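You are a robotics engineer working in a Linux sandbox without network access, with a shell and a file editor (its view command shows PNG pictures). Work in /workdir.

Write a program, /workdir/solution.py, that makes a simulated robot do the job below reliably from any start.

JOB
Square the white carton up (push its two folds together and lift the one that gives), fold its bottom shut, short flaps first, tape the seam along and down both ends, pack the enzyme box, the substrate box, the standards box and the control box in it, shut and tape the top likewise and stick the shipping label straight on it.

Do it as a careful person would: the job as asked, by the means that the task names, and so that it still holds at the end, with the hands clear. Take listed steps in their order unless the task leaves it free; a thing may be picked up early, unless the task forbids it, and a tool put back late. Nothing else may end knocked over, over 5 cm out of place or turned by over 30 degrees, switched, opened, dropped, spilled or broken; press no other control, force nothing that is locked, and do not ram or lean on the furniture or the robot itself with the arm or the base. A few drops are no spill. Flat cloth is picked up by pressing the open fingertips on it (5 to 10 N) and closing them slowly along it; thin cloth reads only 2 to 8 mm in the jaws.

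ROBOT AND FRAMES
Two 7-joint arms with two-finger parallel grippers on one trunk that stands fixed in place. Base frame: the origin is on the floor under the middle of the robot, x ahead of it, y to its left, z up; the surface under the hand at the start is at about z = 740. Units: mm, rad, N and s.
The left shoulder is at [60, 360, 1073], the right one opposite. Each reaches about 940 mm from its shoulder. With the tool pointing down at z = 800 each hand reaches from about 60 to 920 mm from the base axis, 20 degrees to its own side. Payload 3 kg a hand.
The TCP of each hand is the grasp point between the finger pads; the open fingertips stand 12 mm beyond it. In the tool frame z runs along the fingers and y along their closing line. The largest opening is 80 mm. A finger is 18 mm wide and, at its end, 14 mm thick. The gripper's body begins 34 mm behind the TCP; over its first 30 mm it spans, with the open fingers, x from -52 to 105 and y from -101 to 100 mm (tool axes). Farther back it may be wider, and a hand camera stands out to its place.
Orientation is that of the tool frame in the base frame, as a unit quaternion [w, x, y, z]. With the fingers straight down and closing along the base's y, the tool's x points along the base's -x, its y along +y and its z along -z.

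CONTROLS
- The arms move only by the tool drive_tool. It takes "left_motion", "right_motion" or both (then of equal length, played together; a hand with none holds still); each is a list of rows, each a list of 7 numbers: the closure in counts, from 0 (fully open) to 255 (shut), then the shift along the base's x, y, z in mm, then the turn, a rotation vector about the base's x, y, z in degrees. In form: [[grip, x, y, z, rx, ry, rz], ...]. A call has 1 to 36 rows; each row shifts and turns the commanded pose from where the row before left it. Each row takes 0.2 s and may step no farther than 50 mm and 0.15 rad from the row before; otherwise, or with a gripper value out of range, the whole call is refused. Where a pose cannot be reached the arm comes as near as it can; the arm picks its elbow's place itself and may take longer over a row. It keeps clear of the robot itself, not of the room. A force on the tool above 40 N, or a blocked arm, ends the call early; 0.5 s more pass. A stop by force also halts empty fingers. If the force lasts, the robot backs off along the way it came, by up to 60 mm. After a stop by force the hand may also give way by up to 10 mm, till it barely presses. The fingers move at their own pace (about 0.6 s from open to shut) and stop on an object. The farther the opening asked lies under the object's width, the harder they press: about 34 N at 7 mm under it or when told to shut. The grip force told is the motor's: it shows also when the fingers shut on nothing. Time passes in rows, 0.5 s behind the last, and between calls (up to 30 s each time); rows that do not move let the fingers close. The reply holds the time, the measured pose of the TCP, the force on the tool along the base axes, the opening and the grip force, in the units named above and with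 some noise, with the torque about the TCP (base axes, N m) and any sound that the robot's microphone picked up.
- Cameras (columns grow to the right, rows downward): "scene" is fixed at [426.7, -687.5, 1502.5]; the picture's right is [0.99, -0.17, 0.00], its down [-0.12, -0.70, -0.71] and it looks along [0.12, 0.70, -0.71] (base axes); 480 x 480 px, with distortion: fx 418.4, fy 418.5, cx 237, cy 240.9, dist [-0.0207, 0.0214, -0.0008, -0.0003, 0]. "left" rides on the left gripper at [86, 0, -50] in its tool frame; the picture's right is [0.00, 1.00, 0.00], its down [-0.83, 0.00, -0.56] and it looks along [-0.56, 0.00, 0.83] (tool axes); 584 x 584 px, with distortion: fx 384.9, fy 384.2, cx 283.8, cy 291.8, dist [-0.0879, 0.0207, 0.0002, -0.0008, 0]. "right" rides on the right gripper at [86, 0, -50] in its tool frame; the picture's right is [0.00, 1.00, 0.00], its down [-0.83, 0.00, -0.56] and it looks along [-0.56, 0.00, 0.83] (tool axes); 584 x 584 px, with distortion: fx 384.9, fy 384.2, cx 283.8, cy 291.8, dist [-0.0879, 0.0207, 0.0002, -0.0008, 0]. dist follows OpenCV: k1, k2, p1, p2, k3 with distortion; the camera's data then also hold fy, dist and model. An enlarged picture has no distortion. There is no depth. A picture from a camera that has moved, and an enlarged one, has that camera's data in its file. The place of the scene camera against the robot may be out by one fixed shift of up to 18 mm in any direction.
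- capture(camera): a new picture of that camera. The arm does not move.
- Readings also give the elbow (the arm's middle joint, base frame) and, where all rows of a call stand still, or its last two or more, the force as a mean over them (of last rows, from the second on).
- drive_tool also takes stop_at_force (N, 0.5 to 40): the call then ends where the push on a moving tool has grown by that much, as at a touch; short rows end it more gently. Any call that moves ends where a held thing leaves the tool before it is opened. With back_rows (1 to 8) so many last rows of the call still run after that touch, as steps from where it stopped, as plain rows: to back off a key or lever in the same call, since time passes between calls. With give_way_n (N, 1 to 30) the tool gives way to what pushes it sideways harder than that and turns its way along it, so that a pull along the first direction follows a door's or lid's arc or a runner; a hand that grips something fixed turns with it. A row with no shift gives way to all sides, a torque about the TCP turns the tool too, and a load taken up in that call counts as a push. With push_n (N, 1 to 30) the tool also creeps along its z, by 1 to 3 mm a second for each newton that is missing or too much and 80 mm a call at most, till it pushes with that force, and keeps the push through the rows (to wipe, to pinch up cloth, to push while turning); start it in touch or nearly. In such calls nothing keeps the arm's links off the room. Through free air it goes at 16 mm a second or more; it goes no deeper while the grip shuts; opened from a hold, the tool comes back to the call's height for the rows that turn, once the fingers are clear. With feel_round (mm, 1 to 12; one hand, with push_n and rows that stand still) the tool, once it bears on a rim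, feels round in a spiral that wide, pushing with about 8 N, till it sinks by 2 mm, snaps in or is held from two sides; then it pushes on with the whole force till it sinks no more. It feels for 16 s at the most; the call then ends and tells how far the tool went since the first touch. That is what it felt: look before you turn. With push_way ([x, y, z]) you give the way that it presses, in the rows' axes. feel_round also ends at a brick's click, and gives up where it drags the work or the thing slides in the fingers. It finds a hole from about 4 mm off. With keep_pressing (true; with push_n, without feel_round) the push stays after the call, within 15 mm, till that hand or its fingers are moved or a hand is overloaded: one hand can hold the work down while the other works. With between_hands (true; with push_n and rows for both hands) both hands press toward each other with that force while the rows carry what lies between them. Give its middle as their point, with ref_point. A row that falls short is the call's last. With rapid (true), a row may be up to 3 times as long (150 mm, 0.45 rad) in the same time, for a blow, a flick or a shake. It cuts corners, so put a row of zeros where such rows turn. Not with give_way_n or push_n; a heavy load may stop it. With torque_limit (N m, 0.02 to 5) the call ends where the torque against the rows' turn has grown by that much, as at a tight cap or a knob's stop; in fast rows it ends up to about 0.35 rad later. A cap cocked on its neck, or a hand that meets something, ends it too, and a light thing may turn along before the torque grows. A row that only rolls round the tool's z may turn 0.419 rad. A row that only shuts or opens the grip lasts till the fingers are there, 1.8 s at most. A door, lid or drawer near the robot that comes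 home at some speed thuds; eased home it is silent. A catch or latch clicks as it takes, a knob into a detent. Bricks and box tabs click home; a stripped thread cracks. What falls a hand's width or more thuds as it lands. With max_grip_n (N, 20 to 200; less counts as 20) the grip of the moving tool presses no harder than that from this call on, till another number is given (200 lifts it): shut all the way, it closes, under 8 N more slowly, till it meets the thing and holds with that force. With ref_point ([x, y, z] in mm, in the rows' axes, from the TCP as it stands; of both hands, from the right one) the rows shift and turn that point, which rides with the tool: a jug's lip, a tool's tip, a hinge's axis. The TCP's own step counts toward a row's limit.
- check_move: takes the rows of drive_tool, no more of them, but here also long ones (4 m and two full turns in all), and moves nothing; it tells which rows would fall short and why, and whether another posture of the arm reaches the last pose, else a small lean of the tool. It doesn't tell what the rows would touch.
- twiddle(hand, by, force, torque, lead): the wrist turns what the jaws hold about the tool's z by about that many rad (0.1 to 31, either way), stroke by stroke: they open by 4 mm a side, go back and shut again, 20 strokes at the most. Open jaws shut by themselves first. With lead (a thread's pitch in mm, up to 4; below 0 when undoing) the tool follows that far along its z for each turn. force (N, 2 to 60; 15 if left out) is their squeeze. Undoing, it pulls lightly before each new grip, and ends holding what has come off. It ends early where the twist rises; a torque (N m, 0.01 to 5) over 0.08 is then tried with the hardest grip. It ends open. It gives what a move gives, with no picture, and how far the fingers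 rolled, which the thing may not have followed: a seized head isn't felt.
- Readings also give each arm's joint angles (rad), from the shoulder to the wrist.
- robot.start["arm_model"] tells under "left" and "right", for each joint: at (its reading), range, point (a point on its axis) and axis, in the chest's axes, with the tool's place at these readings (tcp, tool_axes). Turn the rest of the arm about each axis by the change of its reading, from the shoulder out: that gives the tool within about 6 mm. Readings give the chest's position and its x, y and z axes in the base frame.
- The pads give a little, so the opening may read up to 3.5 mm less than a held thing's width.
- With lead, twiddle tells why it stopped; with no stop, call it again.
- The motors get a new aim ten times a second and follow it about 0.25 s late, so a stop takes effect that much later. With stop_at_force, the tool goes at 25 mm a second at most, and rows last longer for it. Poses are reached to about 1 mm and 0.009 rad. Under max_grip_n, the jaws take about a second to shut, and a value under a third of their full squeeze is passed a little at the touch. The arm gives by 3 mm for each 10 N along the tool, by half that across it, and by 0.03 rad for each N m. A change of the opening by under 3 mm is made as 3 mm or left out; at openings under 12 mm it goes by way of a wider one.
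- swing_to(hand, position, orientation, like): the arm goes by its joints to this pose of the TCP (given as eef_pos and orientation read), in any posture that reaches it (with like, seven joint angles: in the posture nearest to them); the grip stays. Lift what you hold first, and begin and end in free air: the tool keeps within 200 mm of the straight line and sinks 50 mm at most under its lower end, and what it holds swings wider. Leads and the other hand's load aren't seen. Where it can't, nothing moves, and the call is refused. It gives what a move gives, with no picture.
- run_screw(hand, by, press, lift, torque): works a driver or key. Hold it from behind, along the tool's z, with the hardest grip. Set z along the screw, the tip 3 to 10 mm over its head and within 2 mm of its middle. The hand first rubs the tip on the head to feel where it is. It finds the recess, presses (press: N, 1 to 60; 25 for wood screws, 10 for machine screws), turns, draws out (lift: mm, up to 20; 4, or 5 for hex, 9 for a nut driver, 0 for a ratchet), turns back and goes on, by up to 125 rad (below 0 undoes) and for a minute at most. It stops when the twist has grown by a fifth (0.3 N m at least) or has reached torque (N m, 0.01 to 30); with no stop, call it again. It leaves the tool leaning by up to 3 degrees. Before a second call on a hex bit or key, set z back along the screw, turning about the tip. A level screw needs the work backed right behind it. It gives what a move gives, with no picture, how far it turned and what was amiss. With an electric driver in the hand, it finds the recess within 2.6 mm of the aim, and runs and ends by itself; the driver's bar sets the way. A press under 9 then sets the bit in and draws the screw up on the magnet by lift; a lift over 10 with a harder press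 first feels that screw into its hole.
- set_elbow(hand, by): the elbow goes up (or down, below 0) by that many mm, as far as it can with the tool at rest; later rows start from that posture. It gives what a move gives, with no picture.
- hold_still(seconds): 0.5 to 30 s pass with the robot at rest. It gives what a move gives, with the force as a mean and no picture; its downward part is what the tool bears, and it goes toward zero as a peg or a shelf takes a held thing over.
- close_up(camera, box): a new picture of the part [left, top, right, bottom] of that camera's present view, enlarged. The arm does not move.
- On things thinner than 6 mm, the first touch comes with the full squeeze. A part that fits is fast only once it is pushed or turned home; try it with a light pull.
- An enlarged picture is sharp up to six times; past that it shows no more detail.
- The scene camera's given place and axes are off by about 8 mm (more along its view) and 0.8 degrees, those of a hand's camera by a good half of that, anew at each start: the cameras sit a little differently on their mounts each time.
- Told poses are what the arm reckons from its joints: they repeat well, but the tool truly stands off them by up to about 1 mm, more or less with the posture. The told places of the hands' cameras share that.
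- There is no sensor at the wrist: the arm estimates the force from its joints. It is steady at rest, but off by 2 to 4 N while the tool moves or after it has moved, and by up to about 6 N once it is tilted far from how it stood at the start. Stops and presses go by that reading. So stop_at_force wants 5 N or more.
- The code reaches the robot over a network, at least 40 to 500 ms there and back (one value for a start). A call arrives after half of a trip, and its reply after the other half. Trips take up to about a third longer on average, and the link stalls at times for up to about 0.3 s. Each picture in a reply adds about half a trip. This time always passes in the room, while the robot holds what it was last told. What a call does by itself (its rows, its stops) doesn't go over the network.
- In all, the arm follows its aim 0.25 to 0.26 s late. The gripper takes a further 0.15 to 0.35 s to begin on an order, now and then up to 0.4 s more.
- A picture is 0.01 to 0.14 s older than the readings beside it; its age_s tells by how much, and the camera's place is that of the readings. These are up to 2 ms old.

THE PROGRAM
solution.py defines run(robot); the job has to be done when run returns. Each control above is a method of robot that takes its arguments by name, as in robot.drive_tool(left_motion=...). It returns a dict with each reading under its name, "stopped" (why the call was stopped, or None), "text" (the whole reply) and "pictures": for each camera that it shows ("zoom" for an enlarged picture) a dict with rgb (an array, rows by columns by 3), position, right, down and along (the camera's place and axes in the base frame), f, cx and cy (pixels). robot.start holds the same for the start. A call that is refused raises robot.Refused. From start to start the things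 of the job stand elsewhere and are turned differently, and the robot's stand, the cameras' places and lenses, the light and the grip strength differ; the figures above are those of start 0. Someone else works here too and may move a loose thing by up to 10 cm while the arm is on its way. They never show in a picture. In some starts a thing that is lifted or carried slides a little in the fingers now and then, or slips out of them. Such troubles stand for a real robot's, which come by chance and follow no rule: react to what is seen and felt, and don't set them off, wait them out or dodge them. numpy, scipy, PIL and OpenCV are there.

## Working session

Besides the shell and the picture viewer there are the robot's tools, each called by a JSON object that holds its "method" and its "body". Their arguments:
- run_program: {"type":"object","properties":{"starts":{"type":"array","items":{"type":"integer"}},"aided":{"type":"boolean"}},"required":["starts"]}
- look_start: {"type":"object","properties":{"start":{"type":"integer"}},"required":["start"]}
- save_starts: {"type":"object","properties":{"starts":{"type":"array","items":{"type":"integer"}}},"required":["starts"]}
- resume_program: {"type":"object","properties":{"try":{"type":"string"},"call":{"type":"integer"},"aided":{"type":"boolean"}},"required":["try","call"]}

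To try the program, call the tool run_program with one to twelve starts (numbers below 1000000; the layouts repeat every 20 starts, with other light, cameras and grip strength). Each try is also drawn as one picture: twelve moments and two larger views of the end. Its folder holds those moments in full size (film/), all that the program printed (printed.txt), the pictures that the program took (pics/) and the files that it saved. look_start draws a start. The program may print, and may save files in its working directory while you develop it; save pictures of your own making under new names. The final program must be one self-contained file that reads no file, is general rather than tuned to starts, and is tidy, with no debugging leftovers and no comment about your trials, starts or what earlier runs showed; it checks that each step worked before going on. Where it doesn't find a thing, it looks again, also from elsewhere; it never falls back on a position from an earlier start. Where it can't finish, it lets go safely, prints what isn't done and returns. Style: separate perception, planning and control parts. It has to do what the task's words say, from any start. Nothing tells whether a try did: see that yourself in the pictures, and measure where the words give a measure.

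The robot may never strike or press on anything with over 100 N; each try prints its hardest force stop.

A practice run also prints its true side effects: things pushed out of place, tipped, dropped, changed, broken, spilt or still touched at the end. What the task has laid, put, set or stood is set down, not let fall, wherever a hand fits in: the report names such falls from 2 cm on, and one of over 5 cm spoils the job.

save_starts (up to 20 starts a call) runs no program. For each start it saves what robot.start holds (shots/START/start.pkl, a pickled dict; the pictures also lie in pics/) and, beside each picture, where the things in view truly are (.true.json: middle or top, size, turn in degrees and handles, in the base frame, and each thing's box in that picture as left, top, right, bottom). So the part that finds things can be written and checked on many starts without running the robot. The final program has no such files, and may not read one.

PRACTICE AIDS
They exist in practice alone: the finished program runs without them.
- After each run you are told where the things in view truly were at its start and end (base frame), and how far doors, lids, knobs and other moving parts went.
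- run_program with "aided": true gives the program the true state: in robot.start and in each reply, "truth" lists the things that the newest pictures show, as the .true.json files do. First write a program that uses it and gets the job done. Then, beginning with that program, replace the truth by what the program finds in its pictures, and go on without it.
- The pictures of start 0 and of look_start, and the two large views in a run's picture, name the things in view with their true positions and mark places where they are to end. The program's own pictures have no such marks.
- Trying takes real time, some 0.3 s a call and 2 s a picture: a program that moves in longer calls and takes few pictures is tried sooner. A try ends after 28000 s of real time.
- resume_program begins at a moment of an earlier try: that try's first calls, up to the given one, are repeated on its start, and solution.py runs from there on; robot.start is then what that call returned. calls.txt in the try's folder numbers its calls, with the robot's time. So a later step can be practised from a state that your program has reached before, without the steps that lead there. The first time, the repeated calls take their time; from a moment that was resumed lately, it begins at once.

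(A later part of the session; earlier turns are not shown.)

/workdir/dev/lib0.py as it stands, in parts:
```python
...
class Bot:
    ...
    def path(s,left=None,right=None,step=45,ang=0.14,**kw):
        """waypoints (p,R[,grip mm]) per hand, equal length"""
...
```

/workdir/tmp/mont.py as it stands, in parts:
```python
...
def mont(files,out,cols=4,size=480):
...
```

View /workdir/tmp/m1.jpg

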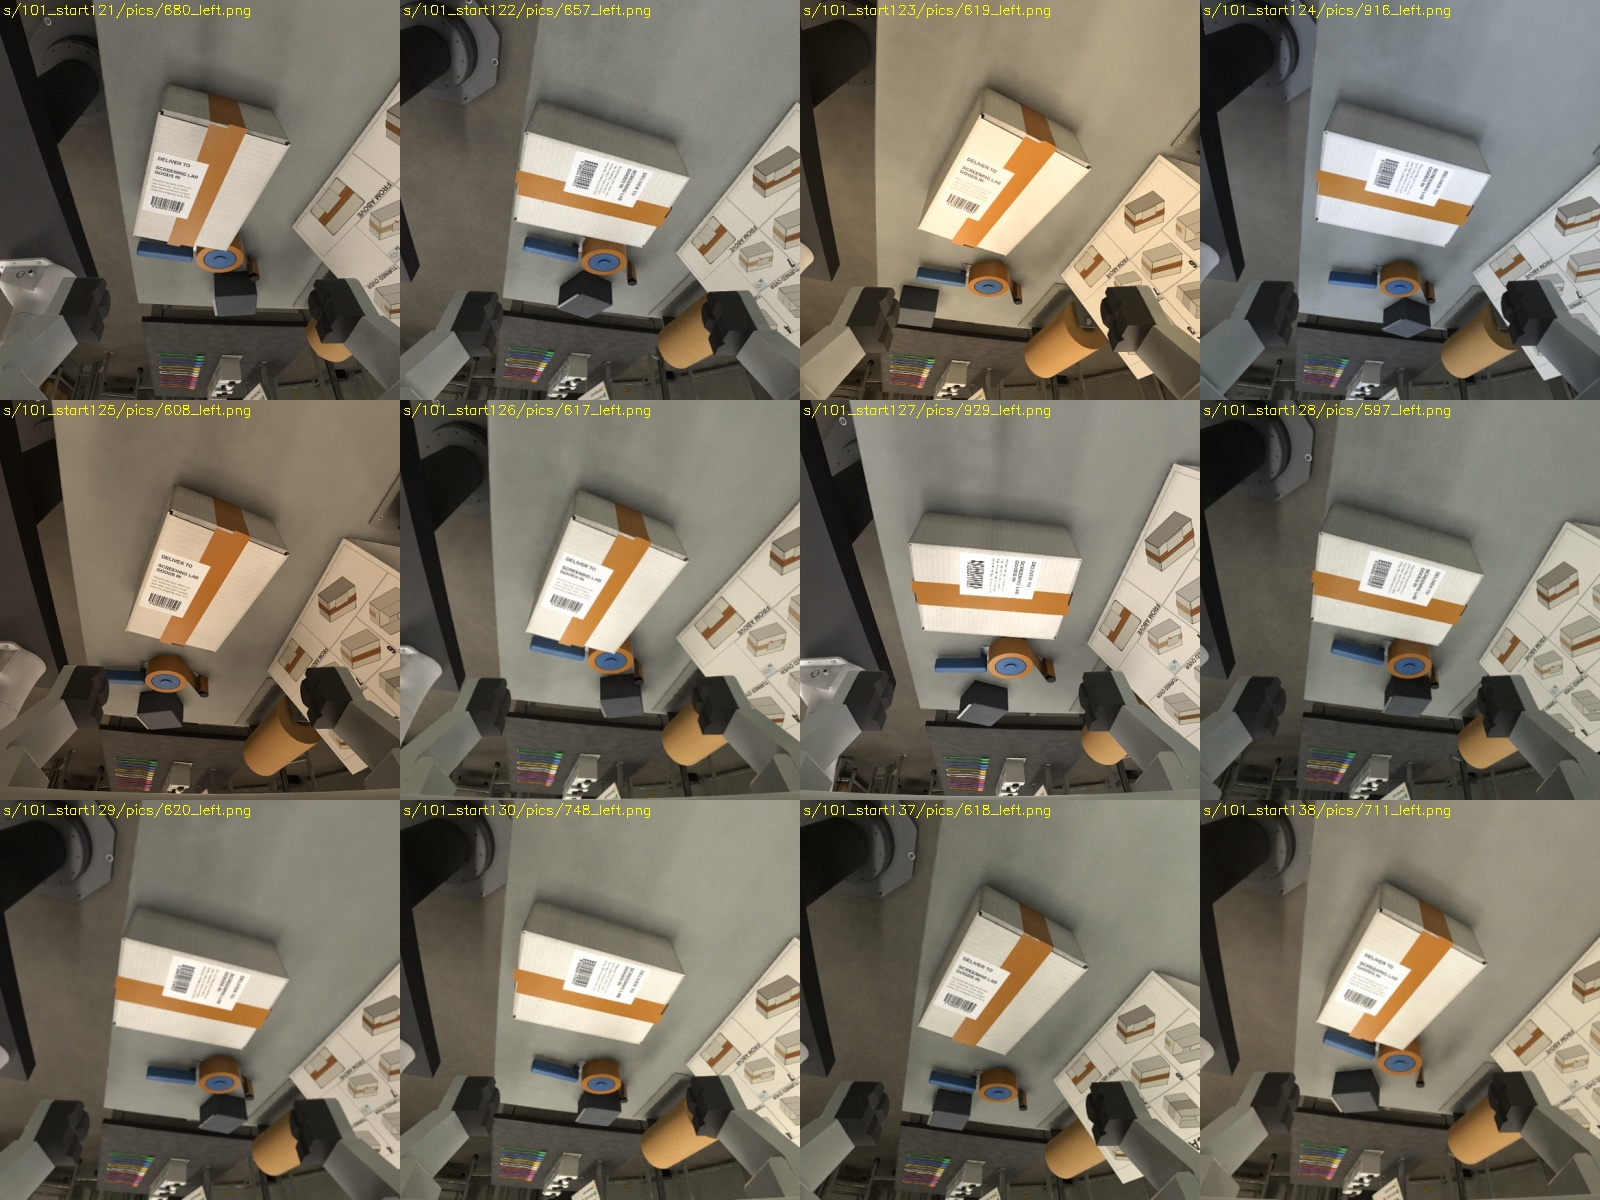

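View /workdir/tmp/m2.jpg

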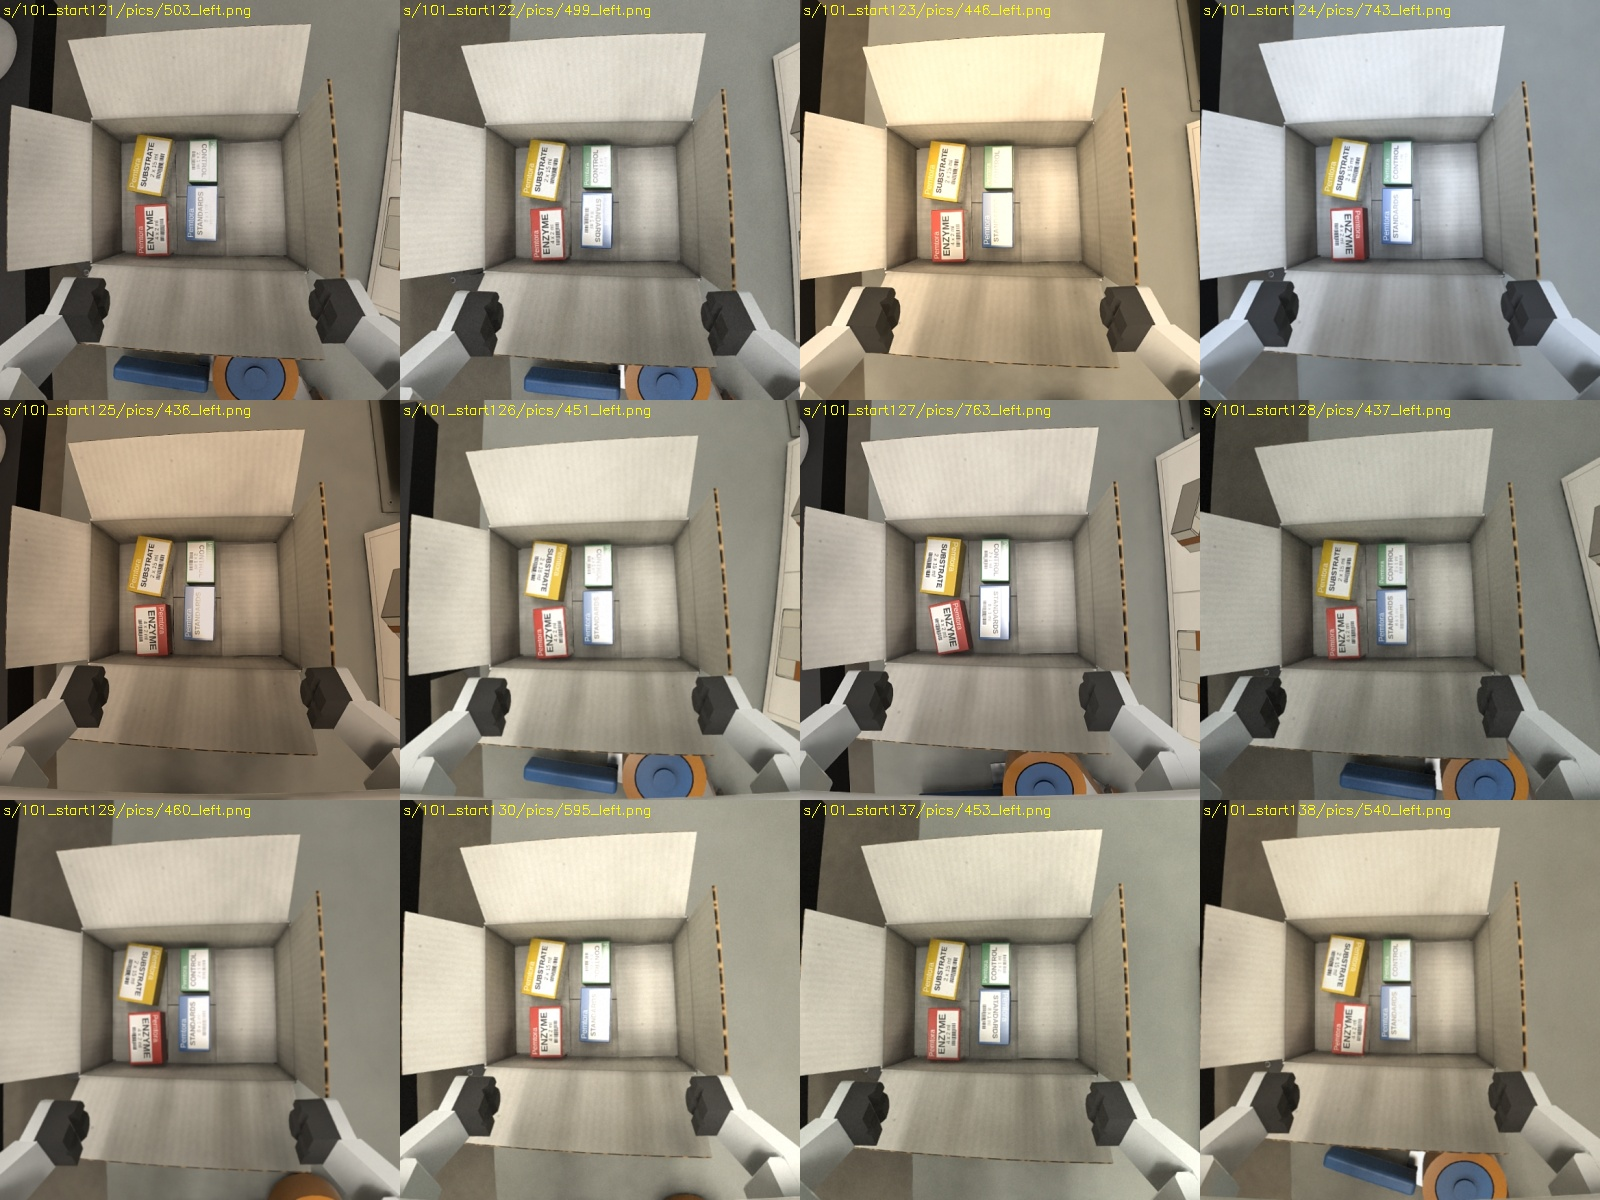

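View /workdir/tmp/m3.jpg

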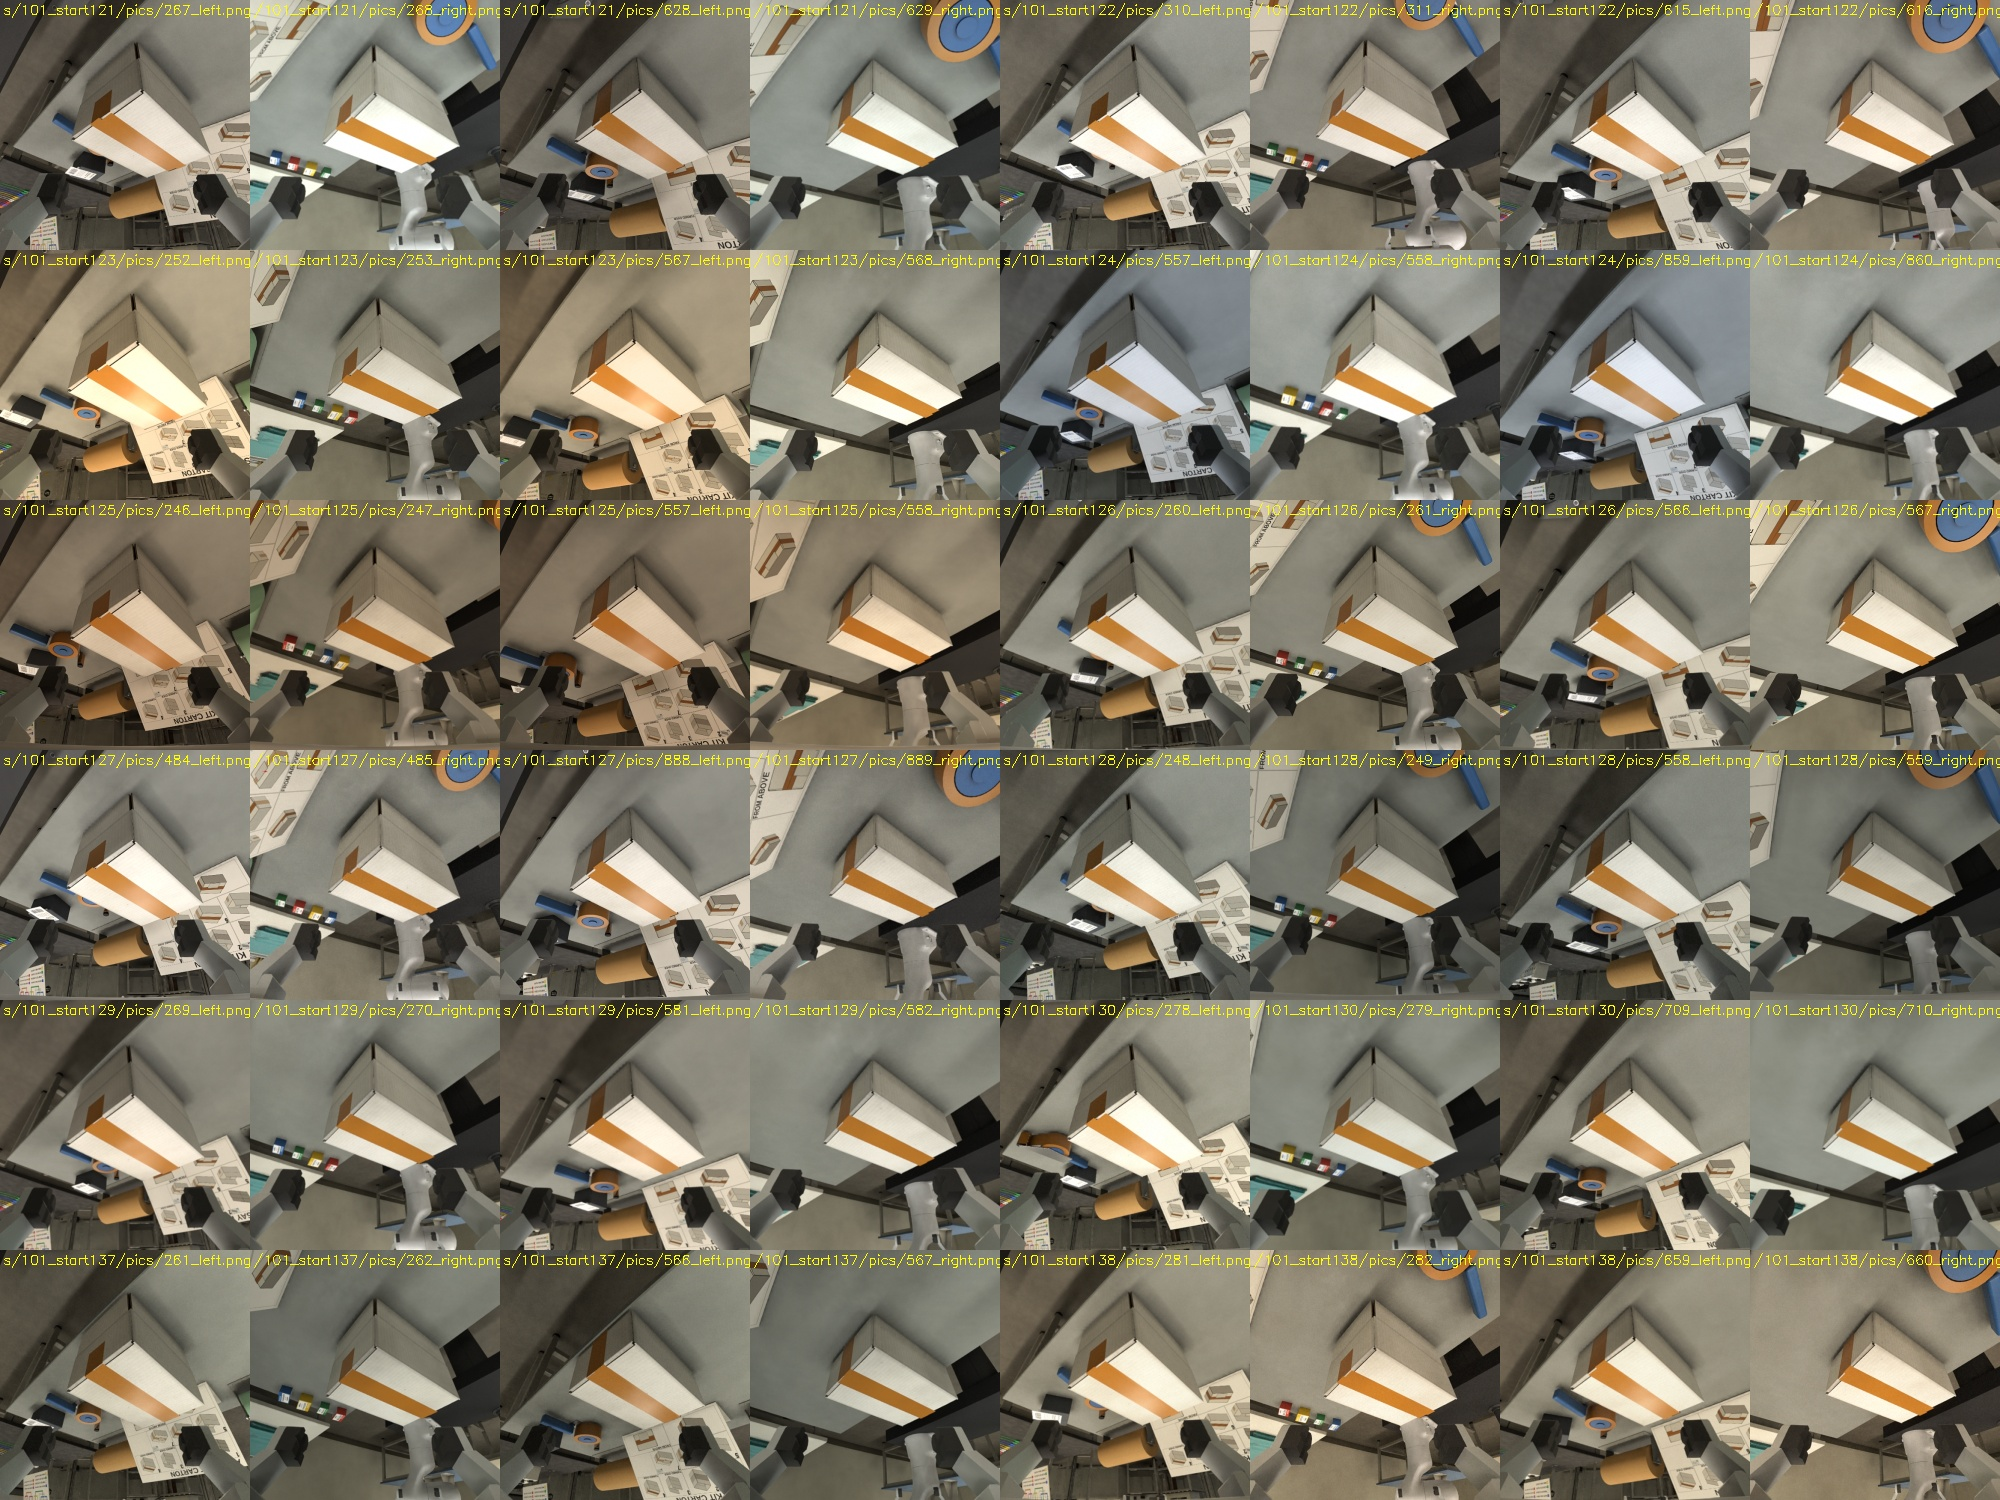

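```bash
cd /workdir; python3 - <<'E'
import cv2,sys
sys.path.insert(0,'tmp'); from mont import mont
r=lambda f,b:cv2.imread('runs/101_start'+f+'.png')[b[1]:b[3],b[0]:b[2]]
mont([r('121/pics/680_left',(160,100,460,400)),r('121/pics/681_right',(150,100,470,420)),r('125/pics/608_left',(160,100,460,400)),r('121/pics/628_left',(160,110,500,450)),r('121/pics/629_right',(160,110,500,450)),r('126/pics/617_left',(160,100,460,400))],'tmp/m1.jpg',3,520)
E
sed -n 60,232p src/base.py
```

```text
def sin(angle):
    return np.sin(np.radians(angle))


def cos(angle):
    return np.cos(np.radians(angle))


def wrap(angle, period=360):
    return (angle + period / 2) % period - period / 2


def heading(v):
    return np.degrees(np.arctan2(v[1], v[0]))


def level_distance(a, b):
    return np.hypot(a[0] - b[0], a[1] - b[1])


def rot(axis, angle):
    return Rotation.from_rotvec(unit(axis) * np.radians(angle)).as_matrix()


def frame(z, y):
    """The rotation whose z axis is z and whose y axis is nearest to y."""
    z = unit(z)
    y = unit(y - z * np.dot(y, z))
    return np.column_stack([np.cross(y, z), y, z])


def flap_axes(out, angle):
    """A flap's direction from its hinge and the normal of its outer face."""
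    return Z * cos(angle) - out * sin(angle), out * cos(angle) + Z * sin(angle)


def circle(middle, radius):
    return vec([middle + radius * vec(cos(a), sin(a), 0) for a in range(0, 360, 8)])


# The tape gun as it lies on its side plate: x from its handle to its roller, z up from the table.
GUN_GRIP, GUN_HANDLE_END, GUN_HANDLE_WIDTH = vec(-45, -18, 41.5), vec(-132, -18, 31), 22.0
GUN_ROLLER = vec(141.5, -50.5, 29)
GUN_ROLL, GUN_ROLL_RADIUS = vec(36.3, 9, 54), 54.0
GUN_EXTREMES = vec(GUN_ROLLER - 2 * Z, GUN_HANDLE_END, (36, 48, 27))
GUN_HUB = circle(GUN_ROLL, 35.3)
GUN_HANDLE = (CORNERS[:, None] * (59.4, 4.9, 10.4) + (-87.6, -18, 30.7)
              + 5.4 * unit([c for c in itertools.product((-1, 0, 1), repeat=3) if any(c)])).reshape(-1, 3)
GUN_ROLLER_RIMS = np.vstack([circle(GUN_ROLLER + up * Z, 12) for up in (-29, 25)])
GUN_ROLL_RIMS = np.vstack([circle(GUN_ROLL + up * Z, GUN_ROLL_RADIUS) for up in (-50, 0)])
GUN_PLATE = vec((-38, -31, 0), (-38, 22, 0), (64, 22, 0), (145, -47, 0), (141, -58, 0), (57, -47, 0))
GUN_TAPE = np.vstack([GUN_ROLL_RIMS, GUN_ROLLER_RIMS])
# The parts that it can rest on, and how it is then rolled and pitched.
GUN_RESTS = {"plate": (0, 0), "hub": (180, 0), "roll": (-90, 21.7), "tape": (-90, -49), "roller": (90, 6.6)}

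PLACE = ("x", "y", "yaw")


@dataclass
class Place:
    """Where a thing is on the table; `along` and `across` are its own x and y."""
    x: float
    y: float
    yaw: float

    @property
    def along(self):
        return vec(cos(self.yaw), sin(self.yaw), 0)

    @property
    def across(self):
        return vec(-sin(self.yaw), cos(self.yaw), 0)

    def at(self, along=0.0, across=0.0, up=0.0):
        return vec(self.x, self.y, TABLE_Z + up) + self.along * along + self.across * across

    def to_base(self, points):
        return self.at() + np.asarray(points) @ rot(Z, self.yaw).T

    def to_own(self, points):
        return (points - self.at()) @ rot(Z, self.yaw)

    def towards(self, other, share=1.0):
        """The same thing moved to another place, or part of the way."""
        return replace(self, **{name: getattr(self, name) * (1 - share) + getattr(other, name) * share
                                for name in PLACE})

    def near(self, other, distance, angle, period=360):
        return (level_distance(self.at(), other.at()) < distance
                and abs(wrap(self.yaw - other.yaw, period)) < angle)


@dataclass
class Box(Place):
    """A box; its size is length, width and height as it lies."""
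    size: tuple

    @property
    def on_end(self):
        return self.size[2] == max(self.size)

    @property
    def leftwards(self):
        return self.along * np.sign(self.along[1])


@dataclass
class Gun(Place):
    """The tape gun, the part of it that it rests on, and how far it has rocked on its roll."""
    rest: str = "plate"
    rock: float = 0.0

    @property
    def on_edge(self):
        return self.rest not in ("plate", "hub")

    @property
    def pitch(self):
        return GUN_RESTS[self.rest][1] + self.rock

    @property
    def tilt(self):
        return rot(Y, -self.pitch) @ rot(X, GUN_RESTS[self.rest][0])

    def to_base(self, points):
        return super().to_base(points @ self.tilt.T - Z * (GUN_TAPE @ self.tilt[2]).min())


@dataclass
class Tube(Place):
    """The carton lying on its front wall, `along` from bottom to top; flat at a corner of 0."""
    corner: float = 2.0

    @property
    def flat(self):
        return self.corner < 10

    def wall_direction(self, corner):
        return -self.across * cos(corner) + Z * sin(corner)


@dataclass
class Carton(Place):
    """The standing carton, `along` its seam. Its upper flaps stand up at 0 and are shut at 90."""
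    rim: float = RIM_UPRIGHT
    left: float = 0.0
    right: float = 0.0
    near_flap: float = 0.0
    far_flap: float = 0.0
    skew: float = 0.0

    @property
    def shut(self):
        return min(self.left, self.right) > 85

    def holds(self, points):
        return (abs(self.to_own(points)[..., :2]) < (HALF_LENGTH + 12, HALF_WIDTH + 12)).all(-1)

    def lid(self, along=0.0, across=0.0, up=0.0):
        """A point given from the middle of the shut upper face."""
        return self.at(along, across, self.rim + CARD / 2 + up)


@dataclass
class Table:
    front: float
    left: float
    leaflet_foot: Place

    def holds(self, points):
        """Which points lie over the part of the table in front of the rolls at its back."""
        middle = self.front + 250, self.left - TABLE_WIDTH / 2
        return (abs(points[..., :2] - middle) < (258, TABLE_WIDTH / 2 + 25)).all(-1)
```

View /workdir/tmp/m1.jpg

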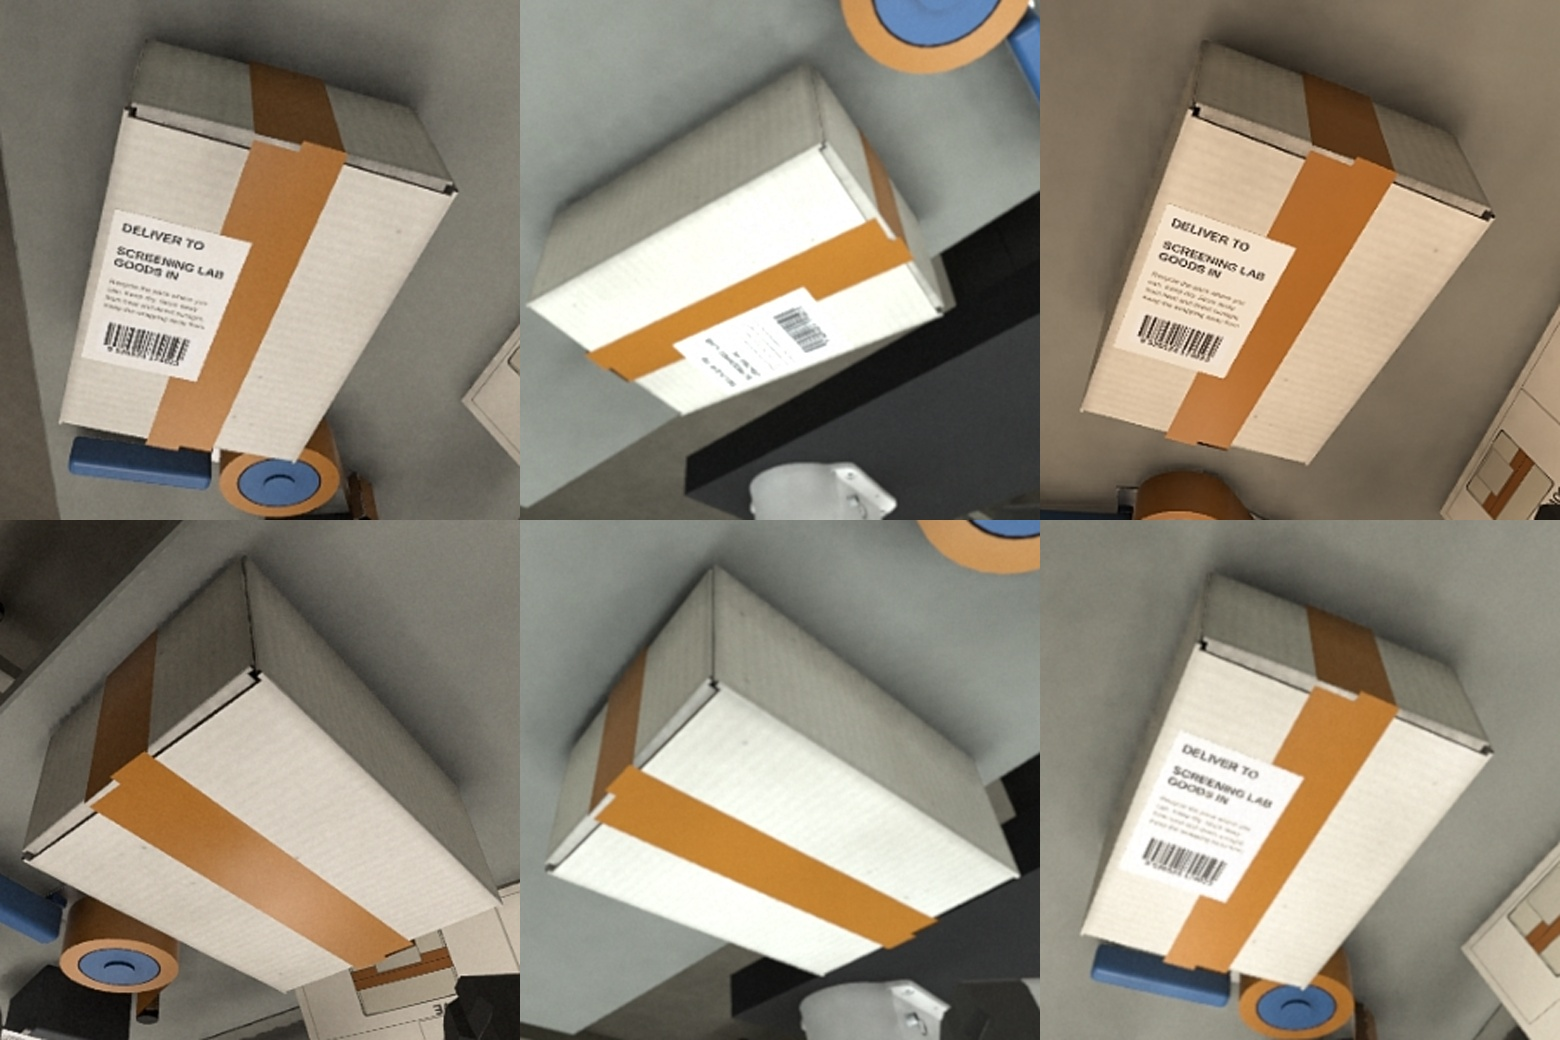

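```bash
cd /workdir; grep -nE "#" solution.py | grep -vE "# (====|----)" | cut -c1-150; echo; grep -niE "print\(|open\(|truth|debug|trial|todo|STAT\b|note\(|start [0-9]" solution.py | cut -c1-140
```

```text
18:# Geometry
29:CARD = 3.5                                  # thickness of the card
30:HALF_LENGTH, HALF_WIDTH = 121.75, 86.75     # carton's middle to the middle of its walls
32:RIM_BOTTOM_UP, RIM_UPRIGHT = 187.0, 102.75  # hinges of the upper long flaps over the table
36:LABEL_OVERHANG = 24.0                       # free end that stands out over the feeder
37:TAIL = 43.0                                 # how far the tape gun runs down each end wall
100:# The tape gun as it lies on its side plate: x from its handle to its roller, z up from the table.
112:# The parts that it can rest on, and how it is then rolled and pitched.
236:# Perception
240:           "control": (128, 32, 0.16), "gun": (214, 25, 0.24), "tape": (30, 11, 0.26)}    # hue, spread, saturation
243:SEARCHES = ((18, 6, 3), (128, 36, 8))    # distance, angle and step: near the guess, then widely
244:DIRECTIONS = 12     # edges are sorted into so many directions
731:    # Its lower half, with a margin beside and under it that has another colour.
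761:# Planning
764:Pose = namedtuple("Pose", "p R opening", defaults=(None, None, None))   # None: as it is
767:LABEL_ACROSS = 43.0     # the label goes on the middle of the left flap
768:PAD = 12.0              # the fingertips stand this far beyond the TCP
769:WRIST_MIDDLE = 65.0     # the right hand's yaw in the middle of its range
1135:        if angle < 0:       # the flap leans out, so its edge bears on the finger's back
1138:    reach = min(reach, 36 / max(-cos(angle), 1e-3))     # keeps the hand's body over the rim
1346:# Control
1448:            # A hand that fell short has farther to go to the next step.
1575:        self.station = None         # of the gun's roller on the carton
1576:        self.gun_slip = None        # while the gun is in the fingers
1577:        self.label_grip = None      # once the label is in the fingers
1787:        # The creases spring back, so they are bent as far past square and held there.
1897:            # The near flap stands up too far to be passed, so it is held down for the first.
2300:        # From here on the label sticks to the carton, so it has to be let go even after a stop.

2351:                print(f"Trouble: {trouble}.")
2381:    print("Not done: " + "; ".join(name for name, _ in steps) if steps else "The job is done.")
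```

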